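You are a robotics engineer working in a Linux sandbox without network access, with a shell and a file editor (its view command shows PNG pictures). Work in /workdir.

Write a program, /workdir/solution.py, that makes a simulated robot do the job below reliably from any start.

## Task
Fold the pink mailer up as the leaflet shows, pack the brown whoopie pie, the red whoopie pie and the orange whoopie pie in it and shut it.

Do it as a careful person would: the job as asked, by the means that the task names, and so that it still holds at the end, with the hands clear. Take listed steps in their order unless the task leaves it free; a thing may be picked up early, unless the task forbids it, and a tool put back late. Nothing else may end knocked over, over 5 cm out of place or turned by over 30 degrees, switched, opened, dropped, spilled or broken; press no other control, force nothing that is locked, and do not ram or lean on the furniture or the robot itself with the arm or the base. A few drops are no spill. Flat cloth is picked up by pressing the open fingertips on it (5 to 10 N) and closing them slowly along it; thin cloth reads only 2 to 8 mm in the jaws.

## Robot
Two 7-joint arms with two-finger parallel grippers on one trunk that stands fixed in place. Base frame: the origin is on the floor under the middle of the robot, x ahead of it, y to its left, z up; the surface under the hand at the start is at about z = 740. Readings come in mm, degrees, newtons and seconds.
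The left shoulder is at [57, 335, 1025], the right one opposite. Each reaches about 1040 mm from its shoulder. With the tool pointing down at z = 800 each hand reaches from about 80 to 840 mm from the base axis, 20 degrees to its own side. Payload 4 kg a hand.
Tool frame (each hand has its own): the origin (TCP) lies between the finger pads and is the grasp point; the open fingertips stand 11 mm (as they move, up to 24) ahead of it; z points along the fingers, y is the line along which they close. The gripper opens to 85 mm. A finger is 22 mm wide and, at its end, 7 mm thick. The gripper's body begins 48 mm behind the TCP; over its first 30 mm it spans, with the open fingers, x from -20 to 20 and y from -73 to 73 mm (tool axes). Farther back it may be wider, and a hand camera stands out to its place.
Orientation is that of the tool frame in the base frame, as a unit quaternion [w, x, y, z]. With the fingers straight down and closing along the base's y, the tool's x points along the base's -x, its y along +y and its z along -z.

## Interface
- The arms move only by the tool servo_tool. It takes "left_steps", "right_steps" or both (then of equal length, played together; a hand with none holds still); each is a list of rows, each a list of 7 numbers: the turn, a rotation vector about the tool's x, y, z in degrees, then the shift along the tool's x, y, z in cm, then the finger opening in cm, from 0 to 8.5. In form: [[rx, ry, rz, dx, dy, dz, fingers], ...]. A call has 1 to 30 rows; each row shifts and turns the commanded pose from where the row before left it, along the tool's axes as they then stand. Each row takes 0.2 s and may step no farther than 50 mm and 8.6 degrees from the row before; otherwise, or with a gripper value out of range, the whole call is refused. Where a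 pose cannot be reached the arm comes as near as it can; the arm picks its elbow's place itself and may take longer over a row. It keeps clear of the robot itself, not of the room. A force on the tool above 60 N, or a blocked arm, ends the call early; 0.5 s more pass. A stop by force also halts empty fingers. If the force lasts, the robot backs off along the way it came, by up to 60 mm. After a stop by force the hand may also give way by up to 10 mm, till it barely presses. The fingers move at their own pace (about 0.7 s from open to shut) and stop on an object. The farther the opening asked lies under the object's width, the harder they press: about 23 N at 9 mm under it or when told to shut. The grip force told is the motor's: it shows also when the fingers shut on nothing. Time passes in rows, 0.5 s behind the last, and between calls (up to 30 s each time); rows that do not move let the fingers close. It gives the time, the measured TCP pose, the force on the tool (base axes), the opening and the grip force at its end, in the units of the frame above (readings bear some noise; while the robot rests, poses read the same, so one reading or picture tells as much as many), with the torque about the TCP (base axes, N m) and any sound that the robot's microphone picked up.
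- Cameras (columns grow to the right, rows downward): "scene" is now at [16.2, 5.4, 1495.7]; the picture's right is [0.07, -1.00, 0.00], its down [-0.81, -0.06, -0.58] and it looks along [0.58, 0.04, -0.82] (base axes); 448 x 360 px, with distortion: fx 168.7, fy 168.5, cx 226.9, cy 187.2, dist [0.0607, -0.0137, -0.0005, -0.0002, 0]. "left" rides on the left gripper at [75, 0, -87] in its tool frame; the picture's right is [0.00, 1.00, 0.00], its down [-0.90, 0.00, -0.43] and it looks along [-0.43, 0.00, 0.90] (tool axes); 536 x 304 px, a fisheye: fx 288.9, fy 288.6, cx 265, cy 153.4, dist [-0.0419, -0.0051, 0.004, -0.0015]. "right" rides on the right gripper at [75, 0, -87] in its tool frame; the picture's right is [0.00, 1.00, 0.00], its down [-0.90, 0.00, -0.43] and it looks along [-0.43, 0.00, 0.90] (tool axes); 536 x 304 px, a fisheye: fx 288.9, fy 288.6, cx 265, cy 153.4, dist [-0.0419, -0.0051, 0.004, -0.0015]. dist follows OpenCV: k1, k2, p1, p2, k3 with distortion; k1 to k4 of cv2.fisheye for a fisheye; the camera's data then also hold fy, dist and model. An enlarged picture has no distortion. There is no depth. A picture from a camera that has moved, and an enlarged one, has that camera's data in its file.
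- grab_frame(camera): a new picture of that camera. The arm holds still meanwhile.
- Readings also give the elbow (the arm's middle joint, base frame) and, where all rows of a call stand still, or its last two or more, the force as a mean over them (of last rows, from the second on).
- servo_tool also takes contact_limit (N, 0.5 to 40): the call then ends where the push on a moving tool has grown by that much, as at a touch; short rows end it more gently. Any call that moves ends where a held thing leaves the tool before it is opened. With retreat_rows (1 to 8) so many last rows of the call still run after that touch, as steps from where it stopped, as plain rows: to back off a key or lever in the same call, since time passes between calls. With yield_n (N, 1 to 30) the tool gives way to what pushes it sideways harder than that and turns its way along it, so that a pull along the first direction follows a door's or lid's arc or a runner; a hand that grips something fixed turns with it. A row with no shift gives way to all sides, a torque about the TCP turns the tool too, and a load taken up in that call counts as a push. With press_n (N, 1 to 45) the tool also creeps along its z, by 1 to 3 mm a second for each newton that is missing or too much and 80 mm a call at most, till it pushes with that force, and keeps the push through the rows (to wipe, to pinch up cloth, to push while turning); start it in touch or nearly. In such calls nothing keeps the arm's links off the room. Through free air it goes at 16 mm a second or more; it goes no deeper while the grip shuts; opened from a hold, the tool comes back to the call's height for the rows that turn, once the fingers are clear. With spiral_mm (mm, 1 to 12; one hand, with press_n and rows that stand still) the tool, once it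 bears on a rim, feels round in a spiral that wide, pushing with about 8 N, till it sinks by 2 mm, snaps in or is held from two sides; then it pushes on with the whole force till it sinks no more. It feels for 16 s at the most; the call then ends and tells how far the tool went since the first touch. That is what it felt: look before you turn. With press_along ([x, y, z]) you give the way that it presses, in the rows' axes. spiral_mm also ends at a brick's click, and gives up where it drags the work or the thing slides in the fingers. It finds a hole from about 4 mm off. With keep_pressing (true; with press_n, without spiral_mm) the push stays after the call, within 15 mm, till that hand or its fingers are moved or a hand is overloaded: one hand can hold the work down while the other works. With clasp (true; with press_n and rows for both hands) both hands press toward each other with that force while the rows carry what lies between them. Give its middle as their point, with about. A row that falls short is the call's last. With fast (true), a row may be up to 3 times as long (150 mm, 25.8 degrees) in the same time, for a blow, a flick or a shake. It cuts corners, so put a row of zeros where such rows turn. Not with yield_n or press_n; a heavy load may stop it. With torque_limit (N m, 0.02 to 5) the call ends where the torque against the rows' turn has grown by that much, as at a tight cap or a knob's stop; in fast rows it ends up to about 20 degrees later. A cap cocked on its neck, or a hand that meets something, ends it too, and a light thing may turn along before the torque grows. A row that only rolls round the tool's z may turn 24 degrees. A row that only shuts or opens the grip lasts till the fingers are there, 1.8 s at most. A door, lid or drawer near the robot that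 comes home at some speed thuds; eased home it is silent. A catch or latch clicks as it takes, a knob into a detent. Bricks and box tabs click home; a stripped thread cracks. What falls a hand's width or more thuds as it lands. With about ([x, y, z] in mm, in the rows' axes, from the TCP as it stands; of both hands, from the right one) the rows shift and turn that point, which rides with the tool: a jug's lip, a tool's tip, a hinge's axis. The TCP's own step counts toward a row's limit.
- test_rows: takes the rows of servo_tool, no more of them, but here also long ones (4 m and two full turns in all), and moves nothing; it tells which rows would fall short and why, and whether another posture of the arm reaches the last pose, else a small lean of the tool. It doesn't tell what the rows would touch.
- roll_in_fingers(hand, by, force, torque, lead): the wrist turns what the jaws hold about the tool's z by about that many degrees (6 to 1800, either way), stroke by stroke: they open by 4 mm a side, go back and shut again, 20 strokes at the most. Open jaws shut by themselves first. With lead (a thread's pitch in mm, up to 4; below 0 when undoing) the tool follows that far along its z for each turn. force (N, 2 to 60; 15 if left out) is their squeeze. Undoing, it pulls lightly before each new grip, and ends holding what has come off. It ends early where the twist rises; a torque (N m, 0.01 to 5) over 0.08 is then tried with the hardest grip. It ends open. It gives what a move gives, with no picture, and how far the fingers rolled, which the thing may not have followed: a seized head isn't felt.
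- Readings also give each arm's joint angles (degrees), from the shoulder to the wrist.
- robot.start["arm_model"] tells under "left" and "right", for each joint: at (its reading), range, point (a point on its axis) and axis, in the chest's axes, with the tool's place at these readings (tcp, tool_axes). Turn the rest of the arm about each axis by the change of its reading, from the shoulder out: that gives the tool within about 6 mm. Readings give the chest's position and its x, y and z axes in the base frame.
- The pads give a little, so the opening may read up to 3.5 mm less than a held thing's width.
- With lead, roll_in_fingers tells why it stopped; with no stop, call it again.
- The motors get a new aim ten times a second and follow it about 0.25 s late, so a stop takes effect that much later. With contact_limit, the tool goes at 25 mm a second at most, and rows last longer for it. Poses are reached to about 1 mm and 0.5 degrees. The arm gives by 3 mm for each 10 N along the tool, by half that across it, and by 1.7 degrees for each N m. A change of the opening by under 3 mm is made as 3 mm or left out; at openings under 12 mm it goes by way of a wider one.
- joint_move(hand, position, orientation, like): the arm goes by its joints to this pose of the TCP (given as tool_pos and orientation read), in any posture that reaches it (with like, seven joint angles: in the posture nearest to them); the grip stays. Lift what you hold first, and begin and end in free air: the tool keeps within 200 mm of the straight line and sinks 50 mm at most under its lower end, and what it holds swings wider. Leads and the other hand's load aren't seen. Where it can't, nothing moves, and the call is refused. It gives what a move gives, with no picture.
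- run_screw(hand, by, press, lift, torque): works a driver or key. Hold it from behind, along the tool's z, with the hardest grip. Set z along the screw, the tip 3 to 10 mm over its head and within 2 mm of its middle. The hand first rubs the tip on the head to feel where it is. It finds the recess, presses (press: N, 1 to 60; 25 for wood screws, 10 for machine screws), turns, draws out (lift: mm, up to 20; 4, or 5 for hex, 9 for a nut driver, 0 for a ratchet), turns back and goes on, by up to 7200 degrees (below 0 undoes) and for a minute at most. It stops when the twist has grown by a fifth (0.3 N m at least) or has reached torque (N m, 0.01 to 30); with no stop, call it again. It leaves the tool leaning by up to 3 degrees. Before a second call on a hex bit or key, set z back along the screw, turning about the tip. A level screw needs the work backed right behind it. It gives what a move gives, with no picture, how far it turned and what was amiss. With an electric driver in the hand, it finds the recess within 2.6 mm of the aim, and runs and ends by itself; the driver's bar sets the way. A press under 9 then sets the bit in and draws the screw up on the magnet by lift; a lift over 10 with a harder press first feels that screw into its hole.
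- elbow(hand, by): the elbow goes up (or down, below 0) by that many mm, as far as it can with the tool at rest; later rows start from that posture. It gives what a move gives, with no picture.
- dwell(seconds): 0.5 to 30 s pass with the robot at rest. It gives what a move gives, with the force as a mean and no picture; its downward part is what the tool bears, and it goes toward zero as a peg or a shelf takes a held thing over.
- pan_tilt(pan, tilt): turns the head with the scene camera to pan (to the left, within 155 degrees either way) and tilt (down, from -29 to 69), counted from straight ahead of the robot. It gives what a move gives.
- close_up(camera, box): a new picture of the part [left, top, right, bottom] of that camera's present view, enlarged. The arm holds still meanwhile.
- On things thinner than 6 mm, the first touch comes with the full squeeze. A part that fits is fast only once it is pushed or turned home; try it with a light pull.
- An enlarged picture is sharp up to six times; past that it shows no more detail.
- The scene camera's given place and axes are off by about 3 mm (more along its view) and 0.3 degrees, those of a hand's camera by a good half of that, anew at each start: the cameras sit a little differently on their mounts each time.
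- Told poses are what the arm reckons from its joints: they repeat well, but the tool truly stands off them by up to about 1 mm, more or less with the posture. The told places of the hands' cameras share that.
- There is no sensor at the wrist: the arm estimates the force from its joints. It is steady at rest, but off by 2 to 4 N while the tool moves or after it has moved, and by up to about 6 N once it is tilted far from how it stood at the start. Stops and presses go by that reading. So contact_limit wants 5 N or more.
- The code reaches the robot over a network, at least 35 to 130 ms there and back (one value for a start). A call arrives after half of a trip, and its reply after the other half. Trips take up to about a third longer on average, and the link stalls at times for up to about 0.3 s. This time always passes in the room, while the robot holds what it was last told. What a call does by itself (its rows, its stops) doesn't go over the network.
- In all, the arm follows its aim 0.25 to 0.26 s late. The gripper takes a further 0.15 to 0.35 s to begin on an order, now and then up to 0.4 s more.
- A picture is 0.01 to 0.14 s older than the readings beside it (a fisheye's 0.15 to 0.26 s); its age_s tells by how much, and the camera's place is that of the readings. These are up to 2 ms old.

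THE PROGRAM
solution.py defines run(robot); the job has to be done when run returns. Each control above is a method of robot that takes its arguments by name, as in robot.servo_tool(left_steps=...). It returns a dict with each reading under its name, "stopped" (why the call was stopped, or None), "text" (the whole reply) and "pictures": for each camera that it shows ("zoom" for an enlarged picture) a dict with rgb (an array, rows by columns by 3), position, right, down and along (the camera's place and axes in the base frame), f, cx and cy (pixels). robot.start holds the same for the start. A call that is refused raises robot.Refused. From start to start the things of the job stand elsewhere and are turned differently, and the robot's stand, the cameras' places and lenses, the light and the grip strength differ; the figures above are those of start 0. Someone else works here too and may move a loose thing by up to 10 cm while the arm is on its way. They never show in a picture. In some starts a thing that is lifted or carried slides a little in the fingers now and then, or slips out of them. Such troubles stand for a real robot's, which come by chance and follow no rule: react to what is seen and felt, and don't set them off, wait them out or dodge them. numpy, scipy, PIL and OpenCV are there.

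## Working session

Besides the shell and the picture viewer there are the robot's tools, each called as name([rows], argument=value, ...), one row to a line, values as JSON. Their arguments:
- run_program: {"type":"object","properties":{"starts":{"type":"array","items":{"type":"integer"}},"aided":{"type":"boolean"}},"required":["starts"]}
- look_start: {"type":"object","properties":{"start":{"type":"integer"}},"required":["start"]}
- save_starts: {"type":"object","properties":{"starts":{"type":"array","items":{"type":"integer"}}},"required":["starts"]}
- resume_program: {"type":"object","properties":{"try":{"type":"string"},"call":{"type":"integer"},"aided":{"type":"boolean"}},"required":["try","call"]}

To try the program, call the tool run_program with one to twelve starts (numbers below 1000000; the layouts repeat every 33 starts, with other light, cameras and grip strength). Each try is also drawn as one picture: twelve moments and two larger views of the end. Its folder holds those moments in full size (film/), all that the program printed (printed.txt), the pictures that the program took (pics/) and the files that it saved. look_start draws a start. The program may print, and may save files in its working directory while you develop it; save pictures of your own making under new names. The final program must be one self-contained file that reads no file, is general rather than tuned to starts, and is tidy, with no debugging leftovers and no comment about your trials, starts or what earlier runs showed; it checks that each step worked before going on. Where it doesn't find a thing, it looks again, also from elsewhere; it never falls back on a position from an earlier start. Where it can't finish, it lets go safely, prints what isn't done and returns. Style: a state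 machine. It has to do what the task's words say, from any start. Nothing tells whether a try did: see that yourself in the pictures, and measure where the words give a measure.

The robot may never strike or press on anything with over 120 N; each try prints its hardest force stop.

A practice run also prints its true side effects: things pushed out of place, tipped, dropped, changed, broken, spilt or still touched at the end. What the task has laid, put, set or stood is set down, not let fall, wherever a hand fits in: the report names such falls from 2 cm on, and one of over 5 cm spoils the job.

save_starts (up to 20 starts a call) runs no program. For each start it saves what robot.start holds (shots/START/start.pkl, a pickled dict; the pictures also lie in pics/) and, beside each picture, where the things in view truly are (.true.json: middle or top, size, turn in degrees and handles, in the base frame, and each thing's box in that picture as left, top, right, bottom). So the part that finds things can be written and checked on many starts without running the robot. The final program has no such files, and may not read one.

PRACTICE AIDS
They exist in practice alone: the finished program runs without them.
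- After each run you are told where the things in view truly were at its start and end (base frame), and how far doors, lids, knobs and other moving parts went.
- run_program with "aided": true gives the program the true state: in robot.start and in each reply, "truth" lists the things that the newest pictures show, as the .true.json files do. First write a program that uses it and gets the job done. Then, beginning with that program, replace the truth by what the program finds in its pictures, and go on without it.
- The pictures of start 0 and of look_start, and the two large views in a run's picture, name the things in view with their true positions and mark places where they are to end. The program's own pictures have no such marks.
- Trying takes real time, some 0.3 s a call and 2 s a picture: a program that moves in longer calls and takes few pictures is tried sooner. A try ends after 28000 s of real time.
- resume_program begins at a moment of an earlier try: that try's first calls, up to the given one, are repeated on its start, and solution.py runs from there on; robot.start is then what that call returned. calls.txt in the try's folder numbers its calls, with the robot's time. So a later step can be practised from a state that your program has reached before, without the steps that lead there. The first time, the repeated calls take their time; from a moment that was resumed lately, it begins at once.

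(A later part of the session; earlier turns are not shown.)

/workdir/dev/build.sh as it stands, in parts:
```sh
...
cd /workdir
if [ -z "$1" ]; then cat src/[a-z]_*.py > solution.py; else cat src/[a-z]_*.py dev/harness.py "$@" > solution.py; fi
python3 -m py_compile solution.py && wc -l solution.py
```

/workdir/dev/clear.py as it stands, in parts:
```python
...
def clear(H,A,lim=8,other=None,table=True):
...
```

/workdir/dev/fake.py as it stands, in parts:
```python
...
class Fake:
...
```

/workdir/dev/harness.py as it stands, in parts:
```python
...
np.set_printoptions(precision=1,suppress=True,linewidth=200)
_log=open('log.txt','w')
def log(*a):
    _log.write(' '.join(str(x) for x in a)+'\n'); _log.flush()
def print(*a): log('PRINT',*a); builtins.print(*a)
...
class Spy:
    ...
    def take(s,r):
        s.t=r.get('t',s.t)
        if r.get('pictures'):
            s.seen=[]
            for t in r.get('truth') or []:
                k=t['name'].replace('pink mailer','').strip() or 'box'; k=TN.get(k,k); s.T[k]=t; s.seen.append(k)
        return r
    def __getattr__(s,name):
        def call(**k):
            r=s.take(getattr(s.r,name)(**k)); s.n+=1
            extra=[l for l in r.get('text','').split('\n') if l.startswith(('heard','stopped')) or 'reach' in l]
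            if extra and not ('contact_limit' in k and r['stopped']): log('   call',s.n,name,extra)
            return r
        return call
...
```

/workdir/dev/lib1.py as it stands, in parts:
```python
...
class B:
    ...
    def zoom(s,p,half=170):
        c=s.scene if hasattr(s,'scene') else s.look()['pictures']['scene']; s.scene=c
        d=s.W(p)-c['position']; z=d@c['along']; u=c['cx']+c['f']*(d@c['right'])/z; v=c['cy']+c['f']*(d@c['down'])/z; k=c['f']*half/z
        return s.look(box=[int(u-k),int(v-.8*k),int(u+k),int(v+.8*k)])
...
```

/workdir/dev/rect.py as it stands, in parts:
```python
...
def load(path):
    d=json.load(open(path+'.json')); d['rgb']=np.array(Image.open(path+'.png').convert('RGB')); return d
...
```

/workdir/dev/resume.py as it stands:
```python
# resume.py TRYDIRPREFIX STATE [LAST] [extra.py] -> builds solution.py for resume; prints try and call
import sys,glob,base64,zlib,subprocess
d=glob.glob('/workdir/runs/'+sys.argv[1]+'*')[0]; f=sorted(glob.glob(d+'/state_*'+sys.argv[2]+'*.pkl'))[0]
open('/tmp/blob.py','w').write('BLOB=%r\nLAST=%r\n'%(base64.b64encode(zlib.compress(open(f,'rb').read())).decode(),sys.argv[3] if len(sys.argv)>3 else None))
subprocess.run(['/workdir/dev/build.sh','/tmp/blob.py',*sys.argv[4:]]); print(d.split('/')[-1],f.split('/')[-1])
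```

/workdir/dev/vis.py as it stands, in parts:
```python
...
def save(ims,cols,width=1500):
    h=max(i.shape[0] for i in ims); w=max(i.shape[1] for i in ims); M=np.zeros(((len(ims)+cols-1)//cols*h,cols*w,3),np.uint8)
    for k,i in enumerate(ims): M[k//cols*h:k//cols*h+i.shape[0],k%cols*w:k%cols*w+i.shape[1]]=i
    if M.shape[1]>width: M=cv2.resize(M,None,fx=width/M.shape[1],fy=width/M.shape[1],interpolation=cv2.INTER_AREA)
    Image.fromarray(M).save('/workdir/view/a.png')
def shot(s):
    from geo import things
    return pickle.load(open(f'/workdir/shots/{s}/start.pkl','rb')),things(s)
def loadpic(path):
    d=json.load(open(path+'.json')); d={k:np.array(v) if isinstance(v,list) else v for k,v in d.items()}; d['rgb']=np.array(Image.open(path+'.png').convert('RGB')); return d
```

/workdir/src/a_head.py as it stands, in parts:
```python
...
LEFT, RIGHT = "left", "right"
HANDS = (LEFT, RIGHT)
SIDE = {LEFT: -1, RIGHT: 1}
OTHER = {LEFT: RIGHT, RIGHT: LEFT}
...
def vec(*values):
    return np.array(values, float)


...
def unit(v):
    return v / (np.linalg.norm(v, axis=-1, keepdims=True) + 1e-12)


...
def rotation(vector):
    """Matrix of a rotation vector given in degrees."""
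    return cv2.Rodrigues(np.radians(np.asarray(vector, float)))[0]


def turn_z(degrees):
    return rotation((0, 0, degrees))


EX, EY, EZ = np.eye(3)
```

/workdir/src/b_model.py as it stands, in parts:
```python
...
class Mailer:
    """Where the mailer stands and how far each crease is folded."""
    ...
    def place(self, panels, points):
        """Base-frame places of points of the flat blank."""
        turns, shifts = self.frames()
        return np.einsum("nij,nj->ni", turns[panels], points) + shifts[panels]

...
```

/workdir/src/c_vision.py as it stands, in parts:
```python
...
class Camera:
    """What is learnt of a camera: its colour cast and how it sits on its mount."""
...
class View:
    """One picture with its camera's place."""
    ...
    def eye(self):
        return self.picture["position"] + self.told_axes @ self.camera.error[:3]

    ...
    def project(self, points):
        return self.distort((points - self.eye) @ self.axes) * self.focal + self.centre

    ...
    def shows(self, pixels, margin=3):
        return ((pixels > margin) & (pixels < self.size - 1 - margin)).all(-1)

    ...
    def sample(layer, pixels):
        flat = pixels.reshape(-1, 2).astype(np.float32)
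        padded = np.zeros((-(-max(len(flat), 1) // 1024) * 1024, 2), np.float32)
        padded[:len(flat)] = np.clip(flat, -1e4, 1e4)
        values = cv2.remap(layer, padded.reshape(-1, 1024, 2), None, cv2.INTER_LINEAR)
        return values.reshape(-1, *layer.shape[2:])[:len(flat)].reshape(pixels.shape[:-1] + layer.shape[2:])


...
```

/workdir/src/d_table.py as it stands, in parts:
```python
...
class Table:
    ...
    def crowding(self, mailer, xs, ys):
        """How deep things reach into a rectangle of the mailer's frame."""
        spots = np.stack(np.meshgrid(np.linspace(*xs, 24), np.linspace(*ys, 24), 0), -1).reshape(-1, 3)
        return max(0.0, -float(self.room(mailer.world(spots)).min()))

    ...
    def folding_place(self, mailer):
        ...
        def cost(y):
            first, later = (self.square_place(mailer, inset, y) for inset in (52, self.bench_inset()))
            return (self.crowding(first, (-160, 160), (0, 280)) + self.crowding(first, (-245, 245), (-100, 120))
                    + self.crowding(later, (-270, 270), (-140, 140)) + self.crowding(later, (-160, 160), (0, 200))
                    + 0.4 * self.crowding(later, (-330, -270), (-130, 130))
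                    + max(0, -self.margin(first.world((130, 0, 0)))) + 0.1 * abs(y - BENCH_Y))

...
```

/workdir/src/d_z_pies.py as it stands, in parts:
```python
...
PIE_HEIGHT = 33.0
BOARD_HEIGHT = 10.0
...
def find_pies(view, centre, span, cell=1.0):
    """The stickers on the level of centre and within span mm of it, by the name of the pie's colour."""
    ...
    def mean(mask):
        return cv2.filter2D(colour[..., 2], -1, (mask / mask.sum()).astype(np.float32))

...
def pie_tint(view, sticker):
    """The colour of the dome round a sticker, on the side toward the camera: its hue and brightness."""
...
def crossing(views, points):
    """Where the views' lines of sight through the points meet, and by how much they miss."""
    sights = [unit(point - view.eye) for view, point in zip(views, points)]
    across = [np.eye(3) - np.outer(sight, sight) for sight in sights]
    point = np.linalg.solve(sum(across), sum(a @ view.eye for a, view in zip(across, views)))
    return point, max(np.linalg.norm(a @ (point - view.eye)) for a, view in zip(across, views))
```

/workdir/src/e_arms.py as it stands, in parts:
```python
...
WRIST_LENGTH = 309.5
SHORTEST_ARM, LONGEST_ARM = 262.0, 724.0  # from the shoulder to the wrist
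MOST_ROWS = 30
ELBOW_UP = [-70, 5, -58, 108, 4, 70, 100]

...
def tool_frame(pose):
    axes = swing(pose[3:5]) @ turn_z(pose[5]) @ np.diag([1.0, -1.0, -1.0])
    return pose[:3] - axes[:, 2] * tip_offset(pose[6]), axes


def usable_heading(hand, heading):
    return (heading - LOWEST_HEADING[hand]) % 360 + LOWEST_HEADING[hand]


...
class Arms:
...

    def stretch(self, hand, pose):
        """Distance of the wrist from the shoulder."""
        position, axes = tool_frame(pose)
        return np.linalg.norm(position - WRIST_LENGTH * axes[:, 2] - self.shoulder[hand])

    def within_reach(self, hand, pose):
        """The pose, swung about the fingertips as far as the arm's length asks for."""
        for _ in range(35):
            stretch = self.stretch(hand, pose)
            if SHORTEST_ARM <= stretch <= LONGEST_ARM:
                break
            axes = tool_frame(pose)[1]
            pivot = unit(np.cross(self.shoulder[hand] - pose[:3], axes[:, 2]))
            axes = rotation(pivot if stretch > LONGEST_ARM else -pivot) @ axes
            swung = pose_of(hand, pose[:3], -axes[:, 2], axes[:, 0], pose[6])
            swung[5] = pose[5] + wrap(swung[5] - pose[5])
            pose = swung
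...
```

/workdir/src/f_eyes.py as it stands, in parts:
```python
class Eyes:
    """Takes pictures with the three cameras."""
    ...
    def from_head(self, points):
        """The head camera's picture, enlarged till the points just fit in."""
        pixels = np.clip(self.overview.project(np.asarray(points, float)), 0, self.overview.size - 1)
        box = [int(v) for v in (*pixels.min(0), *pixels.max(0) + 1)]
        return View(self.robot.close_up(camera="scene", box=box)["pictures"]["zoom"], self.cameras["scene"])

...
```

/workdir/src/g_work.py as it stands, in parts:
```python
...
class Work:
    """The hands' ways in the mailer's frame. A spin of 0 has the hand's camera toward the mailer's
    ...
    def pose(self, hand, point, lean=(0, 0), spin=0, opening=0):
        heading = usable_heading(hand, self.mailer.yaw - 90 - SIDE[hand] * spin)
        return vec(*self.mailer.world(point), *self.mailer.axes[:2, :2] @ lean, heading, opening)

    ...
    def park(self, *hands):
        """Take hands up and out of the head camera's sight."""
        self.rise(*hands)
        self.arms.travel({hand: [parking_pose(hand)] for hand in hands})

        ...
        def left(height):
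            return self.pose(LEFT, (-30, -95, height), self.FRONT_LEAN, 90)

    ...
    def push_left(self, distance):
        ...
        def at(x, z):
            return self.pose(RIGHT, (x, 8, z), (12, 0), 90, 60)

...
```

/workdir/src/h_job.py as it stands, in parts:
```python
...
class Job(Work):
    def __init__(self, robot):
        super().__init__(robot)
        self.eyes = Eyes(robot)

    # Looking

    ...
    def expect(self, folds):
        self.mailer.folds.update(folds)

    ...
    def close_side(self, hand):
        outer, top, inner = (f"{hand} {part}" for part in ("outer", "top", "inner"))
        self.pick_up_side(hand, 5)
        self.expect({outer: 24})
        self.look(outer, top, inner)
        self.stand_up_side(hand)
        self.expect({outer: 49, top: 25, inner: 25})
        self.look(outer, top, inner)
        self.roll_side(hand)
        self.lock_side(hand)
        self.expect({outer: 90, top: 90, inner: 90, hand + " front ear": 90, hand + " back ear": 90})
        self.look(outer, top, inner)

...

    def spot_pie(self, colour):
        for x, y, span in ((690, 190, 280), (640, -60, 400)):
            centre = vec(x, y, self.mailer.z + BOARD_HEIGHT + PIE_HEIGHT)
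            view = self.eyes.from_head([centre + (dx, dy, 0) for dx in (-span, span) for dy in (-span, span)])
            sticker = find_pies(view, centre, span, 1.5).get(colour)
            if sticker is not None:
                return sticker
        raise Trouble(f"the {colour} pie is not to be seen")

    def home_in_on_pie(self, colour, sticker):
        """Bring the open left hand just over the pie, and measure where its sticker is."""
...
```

```bash
cd /workdir && python3 - <<'E'
import re
def sub(f,a,b):
    s=open(f).read(); assert s.count(a)==1,(f,a,s.count(a)); open(f,'w').write(s.replace(a,b))
sub('src/d_table.py','''                    + self.crowding(later, (-270, 270), (-140, 140)) + self.crowding(later, (-160, 160), (0, 200))
                    + 0.4 * self.crowding(later, (-330, -270), (-130, 130))
''','''                    + self.crowding(later, (-225, 225), (-140, 140)) + self.crowding(later, (-160, 160), (0, 200))
                    + self.crowding(later, (-268, 268), (-65, 65))
''')
sub('src/e_arms.py','''SHORTEST_ARM, LONGEST_ARM = 262.0, 724.0  # from the shoulder to the wrist
''','''SHORTEST_ARM, LONGEST_ARM = 262.0, 724.0  # from the shoulder to the wrist
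SHOULDER_ROOM = 155.0  # how far a wrist keeps from the other arm's shoulder
''')
sub('src/e_arms.py','''    def stretch(self, hand, pose):
        """Distance of the wrist from the shoulder."""
        position, axes = tool_frame(pose)
        return np.linalg.norm(position - WRIST_LENGTH * axes[:, 2] - self.shoulder[hand])

    def within_reach(self, hand, pose):
        """The pose, swung about the fingertips as far as the arm's length asks for."""
        for _ in range(35):
            stretch = self.stretch(hand, pose)
            if SHORTEST_ARM <= stretch <= LONGEST_ARM:
                break
            axes = tool_frame(pose)[1]
            pivot = unit(np.cross(self.shoulder[hand] - pose[:3], axes[:, 2]))
            axes = rotation(pivot if stretch > LONGEST_ARM else -pivot) @ axes
''','''    def stretch(self, hand, pose):
        return np.linalg.norm(wrist(pose) - self.shoulder[hand])

    def within_reach(self, hand, pose):
        """The pose, swung about the fingertips as far as the arm's length and the other shoulder ask for."""
        for _ in range(35):
            stretch, axes = self.stretch(hand, pose), tool_frame(pose)[1]
            if np.linalg.norm((wrist(pose) - self.shoulder[OTHER[hand]])[:2]) < SHOULDER_ROOM:
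                pivot = unit(np.cross(axes[:, 2], self.shoulder[OTHER[hand]] * (1, 1, 0) + wrist(pose) * (0, 0, 1) - pose[:3]))
                pivot = -pivot
            elif not SHORTEST_ARM <= stretch <= LONGEST_ARM:
                pivot = unit(np.cross(self.shoulder[hand] - pose[:3], axes[:, 2])) * np.sign(stretch - LONGEST_ARM)
            else:
                break
            axes = rotation(pivot) @ axes
''')
sub('src/e_arms.py','''            if np.linalg.norm((wrist(pose) - self.shoulder[OTHER[hand]])[:2]) < SHOULDER_ROOM:
                pivot = unit(np.cross(axes[:, 2], self.shoulder[OTHER[hand]] * (1, 1, 0) + wrist(pose) * (0, 0, 1) - pose[:3]))
                pivot = -pivot
''','''            if np.linalg.norm((wrist(pose) - self.shoulder[OTHER[hand]])[:2]) < SHOULDER_ROOM:
                pivot = SIDE[hand] * unit(np.cross(EY, -axes[:, 2]))
''')
sub('src/e_arms.py','''def usable_heading(''','''def wrist(pose):
    position, axes = tool_frame(pose)
    return position - WRIST_LENGTH * axes[:, 2]


def usable_heading(''')
sub('src/g_work.py','''            return self.pose(RIGHT, (x, 8, z), (12, 0), 90, 60)''','''            return self.pose(RIGHT, (x, 2, z), (12, -16), 90, 56)''')
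sub('src/h_job.py','''        self.expect({outer: 24})''','''        self.expect({outer: 16, top: 9, inner: 8})''')
sub('src/h_job.py','''{outer: 49, top: 25, inner: 25}''','''{outer: 51, top: 36, inner: 2}''')
sub('src/h_job.py','''    def spot_pie(self, colour):
        for x, y, span in ((690, 190, 280), (640, -60, 400)):
            centre = vec(x, y, self.mailer.z + BOARD_HEIGHT + PIE_HEIGHT)
            view = self.eyes.from_head([centre + (dx, dy, 0) for dx in (-span, span) for dy in (-span, span)])
            sticker = find_pies(view, centre, span, 1.5).get(colour)
            if sticker is not None:
                return sticker
''','''    def spot_pie(self, colour):
        for x, y, span in ((690, 190, 280), (640, -60, 400)):
            if colour not in self.stickers:
                self.park(LEFT)
                centre = vec(x, y, self.mailer.z + BOARD_HEIGHT + PIE_HEIGHT)
                view = self.eyes.from_head([centre + (dx, dy, 0) for dx in (-span, span) for dy in (-span, span)])
                self.stickers.update(find_pies(view, centre, span, 1.5))
            if colour in self.stickers:
                return self.stickers.pop(colour)
''')
sub('src/h_job.py','''        self.eyes = Eyes(robot)
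''','''        self.eyes = Eyes(robot)
        self.stickers = {}
''')
sub('dev/harness.py','''            r=s.take(getattr(s.r,name)(**k)); s.n+=1
''','''            r=s.take(getattr(s.r,name)(**k)); s.n+=1
            if 'left_joint angles' in r: _j.write('%d %s %s\\n'%(s.n,name,' '.join('%.0f'%v for h in HANDS for v in r[h+'_joint angles']))); _j.flush()
''')
sub('dev/harness.py','''_log=open('log.txt','w')''','''_log=open('log.txt','w'); _j=open('joints.txt','w')''')
E
cat > /tmp/a.py <<'E'
import sys; sys.path.insert(0,'/workdir/dev')
from fake import *
f=Fake(); W=Work(f); W.mailer=Mailer(393,-275,-90,740)
p=W.pose(LEFT,(45,-145,30),(-18,-34)); q=W.arms.within_reach(LEFT,p); print(p,q,wrist(p),wrist(q))
A=dict(F=90,B=90,Lid=-21,Ro=90,Rt=90,Ri=90,Lo=90,Lt=90,Li=90,Rfe=90,Rbe=90,Lfe=90,Lbe=90)
for x,z in((140,90),(130,22),(116,22)): print(clear.clear(clear.place('right',(x,2,z),(12,-16),90,56),A,25))
E
python3 /tmp/a.py; python3 dev/t_table.py | cut -d' ' -f1,6,7 | paste -s; python3 dev/resume.py 059_start0 pack
```

```text
[ 248. -320.  770.  -34.   18. -180.    0.] [ 248.   -320.    770.    -32.73   26.46 -182.61    0.  ] [  64.63 -222.92 1031.12] [  74.18 -179.46 1017.52]

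base:pad- 19.0 | F:foll- 23.5,knuck- 18.2 | Ro:foll+ 21.9,foll- 18.5,knuck+ 17.4,knuck- 12.8,pad+ 15.2,pad- 13.4 | Rt:foll+ 22.8,foll- 21.2,knuck+ 18.0,knuck- 15.2,pad+ 21.7,pad- 23.7 | Ri:knuck+ 23.3,knuck- 19.5,pad+ 21.9,pad- 20.1 | Rfe:foll- 21.8,knuck- 16.1,pad- 16.7 | Rbe:knuck+ 22.8,pad+ 18.5 | Rw:coup+ 11.6,foll+ 10.8,knuck+ 24.3 | table:pad- 10.3
base:pad- 11.8 | F:coup- 16.0,foll- 9.5,knuck- 4.2,pad- 13.4 | B:foll+ 23.6,pad+ 14.9 | Lid:foll+ 22.8 | Ro:coup+ 22.8,coup- 11.2,foll+ 10.3,foll- 4.5,knuck+ 9.6,knuck- -1.2,pad+ 1.2,pad- -0.6 | Rt:coup+ 22.6,coup- 15.0,foll+ 10.3,foll- 7.5,knuck+ 8.4,knuck- 1.5,pad+ 8.1,pad- 11.0 | Ri:coup- 18.8,foll+ 15.4,foll- 11.2,knuck+ 12.0,knuck- 5.5,pad+ 7.9,pad- 6.1 | Rfe:coup- 14.7,foll- 7.8,knuck- 2.1,pad- 2.7 | Rbe:foll+ 15.6,knuck+ 14.7,pad+ 4.5 | Rw:coup+ 9.6,foll+ 9.6,knuck+ 23.3,pad+ 20.2 | table:pad- 10.3
0 y -170	1 y -170	2 y -320	3 y -170	4 y -170	5 y -260	6 y -270	7 y -185	8 y -170	9 y -170	10 -285 turn	11 y -170	12 y -190	13 y -170	14 y -180	15 y -170	16 y -170	17 y -205	18 y -170	19 y -200	20 y -200	21 y -130	22 y -170	23 y -170	24 y -165	25 y -175	26 y -200	27 y -170	28 y -170	29 y -230	30 y -170	31 y -170	32 y -195
1648 solution.py
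059_start0 state_260_pack.pkl
```

resume_program(try="059_start0", call=260, aided=true)

```text
start 0: the program ran to its end; ended at 558 s after 49 calls; force stops 0; side effects: none; picture: runs/060_start0/film.png
truly, at the start (base frame, mm): pink mailer middle [477.0, -134.0, 741.0], turned -120.0 degrees; brown whoopie pie middle [563.0, 235.0, 766.0], turned -23.0 degrees; pink mailer inside top [480.0, -136.0, 743.0], turned -120.0 degrees; red whoopie pie middle [646.0, 220.0, 766.0], turned -10.0 degrees; orange whoopie pie middle [729.0, 206.0, 766.0], turned 4.0 degrees; berry cream round middle [630.0, 334.0, 750.0], turned 74.0 degrees; serving board middle [646.0, 220.0, 745.0], turned -10.0 degrees; pink mailer right outer wall middle [411.0, -249.0, 741.0], turned to -0.0 degrees (shut 90.0, open 0.0); pink mailer right front ear middle [347.0, -201.0, 741.0], turned to -0.0 degrees (shut 90.0, open 0.0); pink mailer right wall top middle [395.0, -277.0, 741.0], turned to -0.0 degrees (shut 90.0, open 0.0); pink mailer front wall middle [407.0, -94.0, 741.0], turned to 0.0 degrees (shut 90.0, open 0.0); vanilla cream round middle [710.0, 311.0, 750.0], turned 74.0 degrees; pink mailer right back ear middle [485.0, -280.0, 741.0], turned to 0.0 degrees (shut 90.0, open 0.0); vanilla cream round middle [654.0, 414.0, 750.0], turned 74.0 degrees; pink mailer right inner wall middle [379.0, -305.0, 741.0], turned to -0.0 degrees (shut 90.0, open 0.0); pink mailer back wall middle [547.0, -174.0, 741.0], turned to -0.0 degrees (shut 90.0, open 0.0)
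truly, at the end (base frame, mm): pink mailer middle [509.0, -175.0, 741.0], turned -92.0 degrees; brown whoopie pie middle [534.0, -119.0, 759.0], turned -33.0 degrees; pink mailer inside top [513.0, -175.0, 743.0], turned -92.0 degrees; red whoopie pie middle [526.0, -234.0, 759.0], turned -15.0 degrees; orange whoopie pie middle [729.0, 206.0, 766.0], turned 4.0 degrees; serving board middle [646.0, 220.0, 745.0], turned -10.0 degrees; vanilla cream round middle [790.0, 288.0, 750.0], turned 74.0 degrees; vanilla cream round middle [710.0, 311.0, 750.0], turned 74.0 degrees; small lined tray middle [722.0, 350.0, 744.0], turned -106.0 degrees; berry cream round middle [630.0, 334.0, 750.0], turned 74.0 degrees; mint cream round middle [814.0, 367.0, 750.0], turned 74.0 degrees; berry cream round middle [734.0, 391.0, 750.0], turned 74.0 degrees; vanilla cream round middle [654.0, 414.0, 750.0], turned 74.0 degrees; pink mailer right wall top middle [504.0, -275.0, 800.0], turned to 89.0 degrees (shut 90.0, open 0.0); pink mailer left lid wing middle [584.0, -65.0, 846.0], turned to 1.2 degrees (shut 90.0, open 0.0); pink mailer right lid wing middle [574.0, -291.0, 846.0], turned to 1.0 degrees (shut 90.0, open 0.0)
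truly, parts that move: pink mailer right outer wall turns from 90 (shut) to 0 (open) degrees: -0 at the start, -0 to 90.4 on the way, 89.5 at the end; pink mailer right front ear turns from 90 (shut) to 0 (open) degrees: -0 at the start, -68.3 to 148.1 on the way, 89.4 at the end; pink mailer right wall top turns from 90 (shut) to 0 (open) degrees: -0 at the start, -3.9 to 99.3 on the way, 89 at the end; pink mailer front wall turns from 90 (shut) to 0 (open) degrees: 0 at the start, -2.5 to 157.9 on the way, 89.3 at the end; pink mailer right back ear turns from 90 (shut) to 0 (open) degrees: 0 at the start, -72.8 to 146.8 on the way, 89.4 at the end; pink mailer right inner wall turns from 90 (shut) to 0 (open) degrees: -0 at the start, -3.4 to 109.8 on the way, 90.2 at the end; pink mailer back wall turns from 90 (shut) to 0 (open) degrees: -0 at the start, -0.2 to 159.3 on the way, 89.2 at the end; pink mailer right lid wing turns from 90 (shut) to 0 (open) degrees: 0 at the start, 0 to 1.5 on the way, 1 at the end
```

```bash
cd /workdir && cat runs/060_start0/log.txt; ls runs/060_start0/pics | tail -8
```

```text
260 t494 == pack
   267 home_in_on_pie brown [562.2 236.3 787.3] err [-0.8  1.3  4.8]
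   call 269 servo_tool ['stopped in row 6 (left hand): the held thing left the tool; the commanded pose is now the measured one']
   276 packed_pies {'brown': array([-30. ,  22.7])} truth [array([-27.3,  20.6,  19. ]), array([-401.,  118.,   26.]), array([-390.7,  201.5,   26. ])]
   280 packed_pies {'brown': array([-59.1,  23.4])} truth [array([-57.3,  21.3,  19. ]), array([-401.,  118.,   26.]), array([-390.7,  201.5,   26. ])]
   283 t525 look 510 -175 -92.5 mv 0 err 1.2 -0.2 -0.2 Li 90/94
   288 home_in_on_pie red [645.3 220.8 787.7] err [-0.7  0.8  5.2]
   297 packed_pies {'brown': array([-59.1,  23.4]), 'red': array([26. , 22.2])} truth [array([-57.2,  21.3,  19. ]), array([27.9, 20.1, 19. ]), array([-390.5,  201.8,   26. ])]
   301 packed_pies {'brown': array([-59. ,  21.4]), 'red': array([54.3, 17.4])} truth [array([-57.2,  21.3,  19. ]), array([58. , 18.4, 19. ]), array([-390.5,  201.8,   26. ])]
   304 t553 look 510 -175 -92.6 mv 0 err 1.2 -0.3 -0.3 Li 90/94
   309 t558 home_in_on_pie ['orange'] 
Traceback (most recent call last):
  File "solution.py", line 1644, in run
    try: getattr(J,name)()
         ~~~~~~~~~~~~~~~^^
  File "solution.py", line 1519, in pack
    self.pack_pie(colour)
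    ~~~~~~~~~~~~~^^^^^^^^
  File "solution.py", line 1501, in pack_pie
    sticker = self.home_in_on_pie(colour, sticker)
  File "solution.py", line 1621, in g
    try: out=f(*a,**k)
             ~^^^^^^^^
  File "solution.py", line 1488, in home_in_on_pie
    raise Trouble(f"the {colour} pie is not to be seen")
<run_path>.Trouble: the orange pie is not to be seen

347_left.json
347_left.png
348_right.json
348_right.png
351_left.json
351_left.png
353_left.json
353_left.png
```

```bash
cd /workdir && cat dev/mont.py | head -20; python3 dev/mont.py - 2 'runs/060_start0/pics/35[13]_left.png' 'runs/060_start0/pics/34[4-7]_left.png'
```

```text
import sys,glob,numpy as np,cv2
from PIL import Image
# mont.py run cols pattern... -> view/a.png
def last(): return sorted(glob.glob('runs/*/'),key=lambda s:int(s.split('/')[1].split('_')[0]))[-1]
if __name__=='__main__':
    d=last() if sys.argv[1]=='-' else glob.glob(f'runs/{int(sys.argv[1]):03d}_*/')[0]
    cols=int(sys.argv[2]); fs=[]
    for p in sys.argv[3:]: fs+=sorted(glob.glob(d+'pics/'+p+'.png')) or sorted(glob.glob(d+p+'.png'))
    ims=[np.array(Image.open(f).convert('RGB')) for f in fs]
    h=max(i.shape[0] for i in ims); w=max(i.shape[1] for i in ims)
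    rows=(len(ims)+cols-1)//cols
    M=np.zeros((rows*h,cols*w,3),np.uint8)
    for k,(i,f) in enumerate(zip(ims,fs)):
        i=i.copy(); cv2.putText(i,f.split('/')[-1][:-4],(3,14),0,0.5,(255,255,0),1)
        M[k//cols*h:k//cols*h+i.shape[0],k%cols*w:k%cols*w+i.shape[1]]=i
    if M.shape[1]>1500: M=cv2.resize(M,None,fx=1500/M.shape[1],fy=1500/M.shape[1],interpolation=cv2.INTER_AREA)
    Image.fromarray(M).save('view/a.png'); print(d,len(fs),M.shape)Traceback (most recent call last):
  File "/workdir/dev/mont.py", line 10, in <module>
    h=max(i.shape[0] for i in ims); w=max(i.shape[1] for i in ims)
ValueError: max() iterable argument is empty
```

View /workdir/view/a.png

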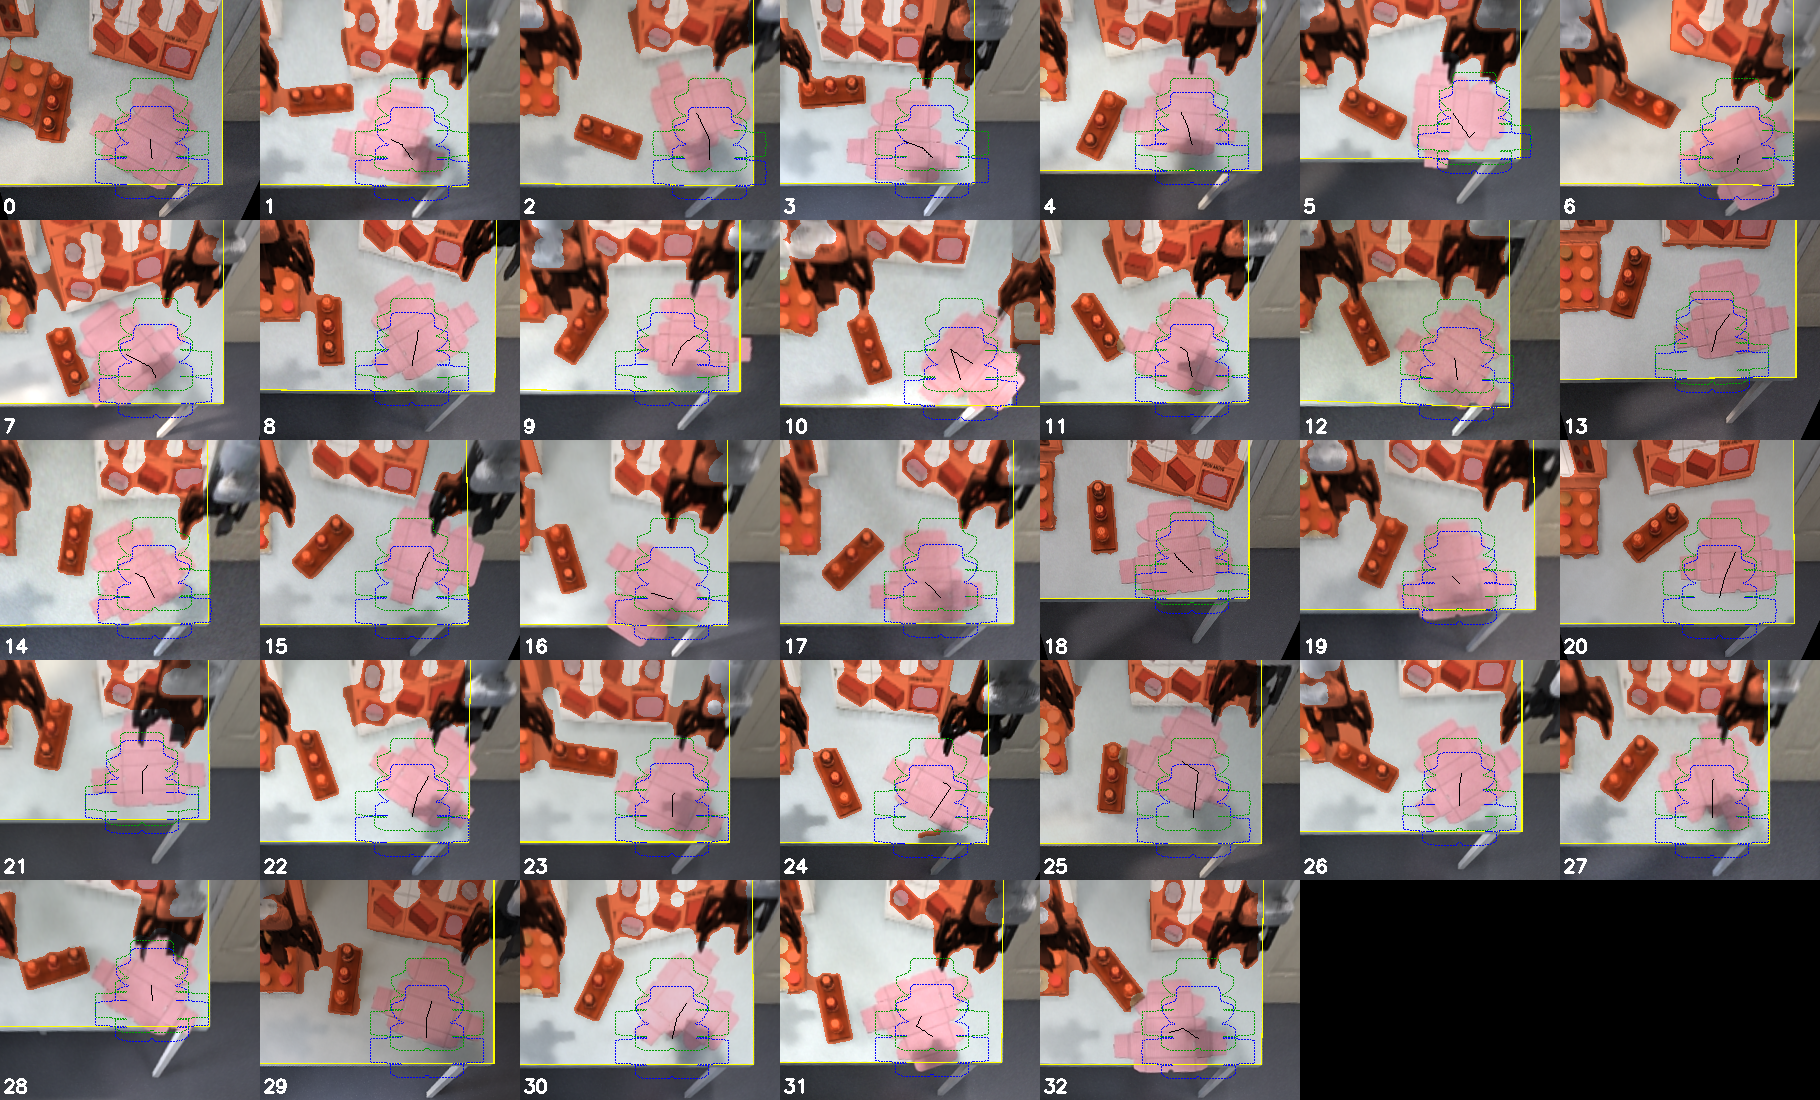

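```bash
cd /workdir && python3 dev/mont.py - 2 '35[13]_left' '34[4-7]_left'
```

```text
runs/060_start0/ 4 (608, 1072, 3)
```

View /workdir/view/a.png

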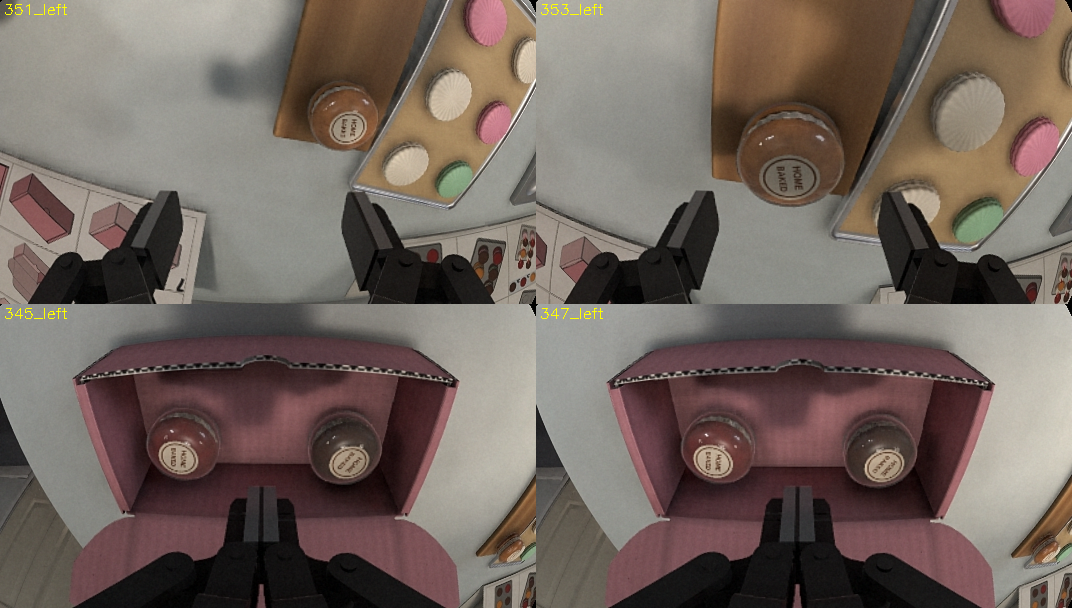

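```bash
cd /workdir && cat > /tmp/a.py <<'E'
import sys; sys.path.insert(0,'/workdir/dev')
from vis import *
st=pickle.load(open('runs/060_start0/state_260_pack.pkl','rb')); cam=Camera('left'); cam.grey,cam.error=st['cams']['left']; print(cam.grey,cam.error)
import os
fs=sorted(f[:-4] for f in glob.glob('runs/060_start0/pics/*left.png')); ims=[]
P={'b':(563,235),'r':(646,220),'o':(729,206)}
for f in fs:
    v=View(loadpic(f),cam)
    if v.eye[1]<100 or v.eye[0]<400: continue
    k=min(P,key=lambda k:np.linalg.norm(v.eye[:2]+(95,0)-P[k])); c=vec(*P[k],783)
    print(f[-8:],k,v.eye,{n:p-c for n,p in find_pies(v,c,30).items()},pie_tint(v,c))
    s=np.arange(-32,32,.25); sp=np.stack(np.meshgrid(s,s,0),-1)[:,:,0]+c; im=np.clip(v.sample(v.rgb,v.project(sp))*220,0,255).astype(np.uint8); cv2.circle(im,(128,128),58,(0,255,0),1); ims.append(im)
save(ims,6)
E
python3 /tmp/a.py
```

```text
[193.   188.   175.68] [ 2.37  0.32  7.43  0.05  0.1  -0.04]
307_left b [460.98 177.79 952.3 ] {'brown': array([2., 3., 0.])} [ 0.19 -0.05 -0.34]
309_left b [474.   241.64 881.4 ] {'brown': array([3., 1., 0.])} [ 0.21 -0.06 -0.32]
329_left r [543.88 162.3  950.5 ] {'red': array([2., 2., 0.])} [ 0.51  0.02 -0.39]
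331_left r [556.9  224.79 882.62] {'red': array([4., 1., 0.])} [ 0.42  0.   -0.38]
351_left o [623.52 147.6  950.24] {'orange': array([2., 2., 0.])} [ 0.34 -0.3  -0.26]
353_left o [641.57 211.98 882.69] {} [ 0.29 -0.23 -0.29]
```

View /workdir/view/a.png

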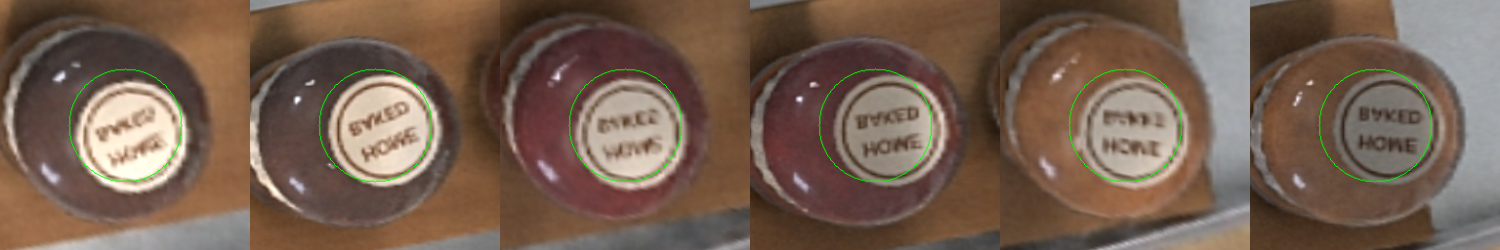

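```bash
cd /workdir && cat > /tmp/a.py <<'E'
import sys; sys.path.insert(0,'/workdir/dev')
from vis import *
def ring(v,c):
    ang=np.exp(1j*np.linspace(0,2*np.pi,40,endpoint=False)); G=np.log(v.green)
    for span,st in((5,1),(1,.2)):
        s=np.arange(-span,span+.01,st); d=(s+1j*s[:,None]).ravel(); r=np.arange(9,16.01,.25)
        z=d[:,None,None]+r[:,None]*ang; I=v.sample(G,v.project(c+np.stack([z.real,z.imag,0*z.real],-1)))
        sc=(np.minimum(I[:,:-10],I[:,10:])-I[:,5:-5]).mean(-1); i,j=np.unravel_index(sc.argmax(),sc.shape); c=c+(d[i].real,d[i].imag,0)
    a,b,e=sc[i,j-1:j+2]; return c,r[5+j]+.25*.5*(a-e)/(a-2*b+e),b
for run,P in (('060_start0',{'b':(563,235),'r':(646,220),'o':(729,206)}),('059_start0',{'b':(563,235)}),('059_start28',{'b':(752,138)})):
  st=pickle.load(open(glob.glob(f'runs/{run}/state_*_pack.pkl')[0],'rb')); cam=Camera('left'); cam.grey,cam.error=st['cams']['left']; print(cam.grey,cam.error)
  fs=sorted(f[:-4] for f in glob.glob(f'runs/{run}/pics/*left.png') if int(f.split('/')[-1][:3])>300); V=[];C=[]
  for f in fs:
    v=View(loadpic(f),cam)
    if v.eye[1]<50 or v.eye[0]<400: continue
    k=min(P,key=lambda k:np.linalg.norm(v.eye[:2]+(95,0)-P[k])); c=vec(*P[k],786)
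    q,r,s=ring(v,c); V.append(v); C.append(q)
    print(f[-8:],k,q-c,'r %.2f s %.2f'%(r,s),pie_tint(v,q),crossing(V[-2:],C[-2:]) if len(V)%2==0 else '')
E
python3 /tmp/a.py; python3 - <<'E'
import pickle,glob,numpy as np
np.set_printoptions(precision=2,suppress=True)
for f in glob.glob('/workdir/runs/059*/state_*raise_back*'): print(f[14:26],[v[1] for v in pickle.load(open(f,'rb'))['cams'].values()])
E
```

```text
[193.   188.   175.68] [ 2.37  0.32  7.43  0.05  0.1  -0.04]
307_left b [-0.2  1.6  0. ] r 11.53 s 0.20 [ 0.2  -0.05 -0.36] 
309_left b [-0.4  1.4  0. ] r 11.51 s 0.45 [ 0.2  -0.06 -0.32] (array([562.59, 236.46, 786.16]), np.float64(0.11490406196633099))
329_left r [-0.4  1.   0. ] r 11.54 s 0.19 [ 0.5   0.02 -0.39] 
331_left r [1.  1.4 0. ] r 11.58 s 0.44 [ 0.41  0.   -0.38] (array([645.73, 221.15, 786.67]), np.float64(0.5484858215718683))
351_left o [0.4 0.8 0. ] r 11.62 s 0.20 [ 0.34 -0.31 -0.26] 
353_left o [0.8 1.2 0. ] r 11.59 s 0.44 [ 0.3  -0.23 -0.29] (array([729.89, 207.09, 785.6 ]), np.float64(0.2228612750518161))
[193.   188.   175.68] [ 2.37  0.32  7.43  0.05  0.1  -0.04]
303_left b [-0.2  0.8  0. ] r 11.52 s 0.21 [ 0.21 -0.06 -0.34] 
305_left b [-1.  1.  0.] r 11.43 s 0.44 [ 0.2  -0.05 -0.27] (array([563.35, 236.07, 784.79]), np.float64(0.2123064105789322))
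[161.36 168.24 166.2 ] [ 1.18 -0.13  2.26  0.13 -0.03  0.03]
309_left b [-3.8  0.   0. ] r 11.48 s 0.19 [ 0.22 -0.07 -0.35] 
311_left b [-3.4  1.   0. ] r 11.43 s 0.41 [ 0.18 -0.05 -0.32] (array([749.59, 138.81, 784.42]), np.float64(0.37750676325954236))
059_start5/s [array([ 0.33,  0.34, -3.67,  0.04,  0.01, -0.14]), array([ 0.69,  1.89, -0.94, -0.13, -0.04, -0.07]), array([-0.03,  2.3 , -2.67, -0.17,  0.01, -0.08])]
059_start28/ [array([-2.28, -0.79,  1.68,  0.16, -0.07,  0.25]), array([ 1.18, -0.13,  2.26,  0.13, -0.03,  0.03]), array([-0.06,  1.25,  1.56,  0.05, -0.17,  0.16])]
059_start17/ [array([-3.51, -1.63, -3.63,  0.08,  0.12,  0.24]), array([ 1.79,  0.14,  2.7 ,  0.01, -0.19,  0.48]), array([ 3.47, -0.69, -2.21, -0.04, -0.12,  0.3 ])]
059_start0/s [array([-0.7 , -2.52,  4.32,  0.02, -0.02,  0.23]), array([ 2.37,  0.32,  7.43,  0.05,  0.1 , -0.04]), array([ 0.73, -0.38, -2.98, -0.16, -0.13,  0.02])]
```

```bash
cd /workdir && cat dev/t_pies.py; cat > src/d_z_pies.py <<'E'


# ---------------------------------------------------------------------------------------------------
# The pies: each has a round, pale sticker with a dark ring on its top
# ---------------------------------------------------------------------------------------------------

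PIE_RADIUS = 26.5
BOARD_HEIGHT = 10.0
STICKER_HEIGHT = 35.5
STICKER_RADIUS = 14.5
RING_RADIUS = 11.5
PIE_TINTS = {"brown": (0.22, -0.07, -0.32), "red": (0.55, 0.0, -0.34), "orange": (0.38, -0.35, -0.2)}


def find_stickers(view, centre, span, cell=1.0):
    """The pale discs on the level of centre and within span mm of it, each with how well it stands out."""
    steps = np.arange(-span - 24, span + 24, cell)
    spots = np.stack(np.meshgrid(steps, steps, 0), -1)[:, :, 0] + centre
    pixels = view.project(spots)
    colour = np.log(view.sample(view.rgb, pixels) + 0.04)
    paleness = 1.5 * colour[..., 2] - 0.5 * colour[..., 0]
    offsets = np.arange(-int(22 / cell), int(22 / cell) + 1) * cell
    plane = offsets + 1j * offsets[:, None]
    disc, dome = abs(plane) < STICKER_RADIUS, (abs(plane) > STICKER_RADIUS + 1) & (abs(plane) < 21)
    sector = np.floor(np.angle(plane) / np.pi * 3) % 6

    def mean(mask):
        return cv2.filter2D(paleness, -1, (mask / mask.sum()).astype(np.float32))

    rim = disc & (abs(plane) > 7)
    contrast = np.min([mean(rim & (sector == k)) - mean(dome & (sector == k)) for k in range(6)], 0)
    score = np.where(view.shows(pixels) & (mean(disc) > -1), contrast + mean(disc) - mean(dome), 0)
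    peaks = (score == cv2.dilate(score, np.ones(disc.shape))) & (contrast > 0.18) & (score > 0.55)
    return list(zip(spots[peaks], score[peaks]))


def pie_tint(view, sticker):
    """The colour of the dome round a sticker, on the side toward the camera: its hue and brightness."""
    near = unit((view.eye - sticker) * (1, 1, 0))
    dome = [sticker + radius * turn_z(angle) @ near - drop * EZ
            for angle in range(-100, 101, 10) for radius, drop in ((20, 2.5), (23, 4.5))]
    red, green, blue = np.log(view.sample(view.rgb, view.project(np.array(dome))) + 0.02).T
    return np.median([red - green, blue - green, 0.3 * green], 1)


def find_pies(view, centre, span, cell=1.0):
    """The stickers on the level of centre and within span mm of it, by the name of the pie's colour."""
    best = dict.fromkeys(PIE_TINTS, (0.0, None))
    for spot, strength in find_stickers(view, centre, span, cell):
        tint = pie_tint(view, spot)
        misfit, name = min((np.linalg.norm(tint - usual), name) for name, usual in PIE_TINTS.items())
        merit = strength * (1 - (misfit / 0.3) ** 2) - 0.4
        if merit > best[name][0]:
            best[name] = (merit, spot)
    return {name: spot for name, (_, spot) in best.items() if spot is not None}


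def measure_sticker(view, guess, span):
    """The middle of the sticker near the guess in a close view, or None. Its ring's size tells how far it is."""
    spokes = np.exp(2j * np.pi * np.arange(40) / 40)
    radii = np.arange(8.25, 15.3, 0.25)
    brightness = np.log(view.green)
    for reach, pitch in ((span, 1.0), (1, 0.2)):
        steps = np.arange(-reach, reach + pitch / 2, pitch)
        shifts = (steps + 1j * steps[:, None]).ravel()
        circles = shifts[:, None, None] + radii[:, None] * spokes
        profile = view.sample(brightness, view.project(guess + np.stack([circles.real, circles.imag, 0 * circles.real], -1)))
        darkness = (np.minimum(profile[:, :-10], profile[:, 10:]) - profile[:, 5:-5]).mean(-1)
        i, j = np.unravel_index(darkness[:, 1:-1].argmax(), darkness[:, 1:-1].shape)
        guess = guess + (shifts[i].real, shifts[i].imag, 0)
    before, peak, after = darkness[i, j:j + 3]
    if peak < 0.1:
        return None
    radius = radii[j + 6] + 0.25 * np.clip(0.5 * (before - after) / min(before - 2 * peak + after, -1e-6), -1, 1)
    return view.eye + (guess - view.eye) * RING_RADIUS / radius
E
cat > dev/t_pies.py <<'E'
from vis import *
bad=0;T={k:[] for k in PIE_TINTS}
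for s in range(33):
    st,th=shot(s)
    for cam,cell in(('scene',1.5),('left',1.5)):
        v=View(st['pictures'][cam],Camera(cam)); c=vec(690,190,785.5)
        P={k:vec(*th[k+' whoopie pie']['centre'][:2],785.5) for k in PIE_TINTS if k+' whoopie pie' in th}
        f=find_pies(v,c,280,cell); S=find_stickers(v,c,280,cell)
        o=[]
        for k in PIE_TINTS:
            if k in f and k in P and np.linalg.norm(f[k]-P[k])<12: T[k].append(pie_tint(v,f[k]))
            elif k in f: o.append(k+' WRONG %s'%f[k])
            elif k in P and any(np.linalg.norm(p-P[k])<12 for p,_ in S): o.append(k+' tint %s'%[(round(float(q),2),pie_tint(v,p)) for p,q in S if np.linalg.norm(p-P[k])<12])
            elif k in P and v.shows(v.project(P[k]),10): o.append(k+' miss')
        if o: print(s,cam,o)
for k in T: print(k,len(T[k]),np.mean(T[k],0),np.std(T[k],0))
E
cd dev && python3 t_pies.py
```

```text
from vis import *
import vis,collections
acc=collections.defaultdict(list)
def test(tag,v,T,centre,span,cell):
    vis.DEBUG=[0]; t0=time.time(); F=find_pies(v,centre,span,cell); out=''
    P={k.split()[0]:np.array(t['centre']) for k,t in T.items() if k.endswith('whoopie pie')}
    for name,p,tint,sc,co in vis.DEBUG[1:]:
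        k=min(P,key=lambda k:np.linalg.norm(P[k][:2]-p[:2])); d=p[:2]-P[k][:2]
        if np.linalg.norm(d)<18: acc[tag[0],k].append([*tint,sc,co,*d]); out+=' %s%s'%(k[0],'' if k==name and name in F and (F[name]==p).all() else '!'+name)
        elif co>0: out+=' [FALSE %s %s %s %.2f %.2f]'%(name,p[:2],tint,sc,co)
    if '!' in out or 'F' in out or (tag[0]=='z' and len(out)<6): print(tag,out,'%.2f'%(time.time()-t0))
for d in sorted(glob.glob('runs/05[678]_*')):
    s=int(d.split('start')[1]); f=sorted(glob.glob(d+'/pics/*zoom.png'))[0]; test('z%d'%s,View(loadpic(f[:-4]),Camera('scene')),shot(s)[1],vec(660,50,783),380,1.5)
for s in range(33):
    st,T=shot(s); test('h%d'%s,View(st['pictures']['left'],Camera('left')),T,vec(660,150,783),280,1.5)
for k in sorted(acc): a=np.array(acc[k]); print(k,len(a),a.mean(0),'sd',a.std(0),'min',a.min(0)[3:5])Traceback (most recent call last):
  File "/workdir/dev/t_pies.py", line 4, in <module>
    st,th=shot(s)
          ~~~~^^^
  File "/workdir/dev/vis.py", line 19, in shot
    return pickle.load(open(f'/workdir/shots/{s}/start.pkl','rb')),things(s)
                                                                   ~~~~~~^^^
  File "/workdir/dev/geo.py", line 5, in things
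    d=json.load(open(f'shots/{s}/pics/000_{c}.true.json'))
                ~~~~^^^^^^^^^^^^^^^^^^^^^^^^^^^^^^^^^^^^^
FileNotFoundError: [Errno 2] No such file or directory: 'shots/0/pics/000_scene.true.json'
```

```bash
cd /workdir && cat > dev/t_pies.py <<'E'
from vis import *
import collections
acc=collections.defaultdict(list)
def test(tag,v,T,centre,span,cell):
    F=find_pies(v,centre,span,cell); out=''
    P={k.split()[0]:np.array(t['centre']) for k,t in T.items() if k.endswith('whoopie pie')}
    for p,sc in find_stickers(v,centre,span,cell):
        k=min(P,key=lambda k:np.linalg.norm(P[k][:2]-p[:2])); d=p[:2]-P[k][:2]; tint=pie_tint(v,p); name=[n for n in F if (F[n]==p).all()]
        if np.linalg.norm(d)<18: acc[tag[0],k].append([*tint,sc,*d]); out+=' %s%s'%(k[0],'' if name==[k] else '!%s %s %.2f'%(name,tint,sc))
        elif name: out+=' [FALSE %s %s %s %.2f]'%(name,p[:2],tint,sc)
    if '!' in out or 'F' in out or (tag[0]=='z' and len(out)<6): print(tag,out)
for d in sorted(glob.glob('runs/05[6789]_*')):
    s=int(d.split('start')[1]); f=sorted(glob.glob(d+'/pics/*zoom.png'))[0]; test('z%d'%s,View(loadpic(f[:-4]),Camera('scene')),shot(s)[1],vec(660,50,785.5),380,1.5)
for s in range(33):
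    st,T=shot(s); test('h%d'%s,View(st['pictures']['left'],Camera('left')),T,vec(660,150,785.5),280,1.5)
for k in sorted(acc): a=np.array(acc[k]); print(k,len(a),a.mean(0),'sd',a.std(0),'min',a.min(0)[3])
E
python3 dev/t_pies.py
```

```text
h18  [FALSE ['orange'] [795.5 159.5] [ 0.28 -0.25 -0.24] 0.78] r b
('h', 'brown') 29 [ 0.24 -0.08 -0.3   1.5  -1.72 -0.29] sd [0.02 0.02 0.02 0.32 2.47 1.41] min 0.8479184508323669
('h', 'orange') 29 [ 0.41 -0.41 -0.16  1.54 -2.16 -0.02] sd [0.02 0.04 0.02 0.35 2.48 1.7 ] min 0.7081953287124634
('h', 'red') 32 [ 0.6  -0.   -0.32  1.73 -1.06 -0.44] sd [0.05 0.01 0.02 0.18 2.01 1.42] min 1.3457894325256348
('z', 'brown') 16 [ 0.23 -0.09 -0.29  1.45 -6.34 -2.66] sd [0.01 0.01 0.02 0.2  3.06 2.28] min 1.1916418075561523
('z', 'orange') 16 [ 0.4  -0.38 -0.15  1.39 -6.19 -2.41] sd [0.01 0.03 0.01 0.25 3.35 2.51] min 1.0833216905593872
('z', 'red') 16 [ 0.56 -0.02 -0.3   1.71 -5.34 -2.59] sd [0.03 0.02 0.02 0.21 2.73 1.99] min 1.314039945602417
```

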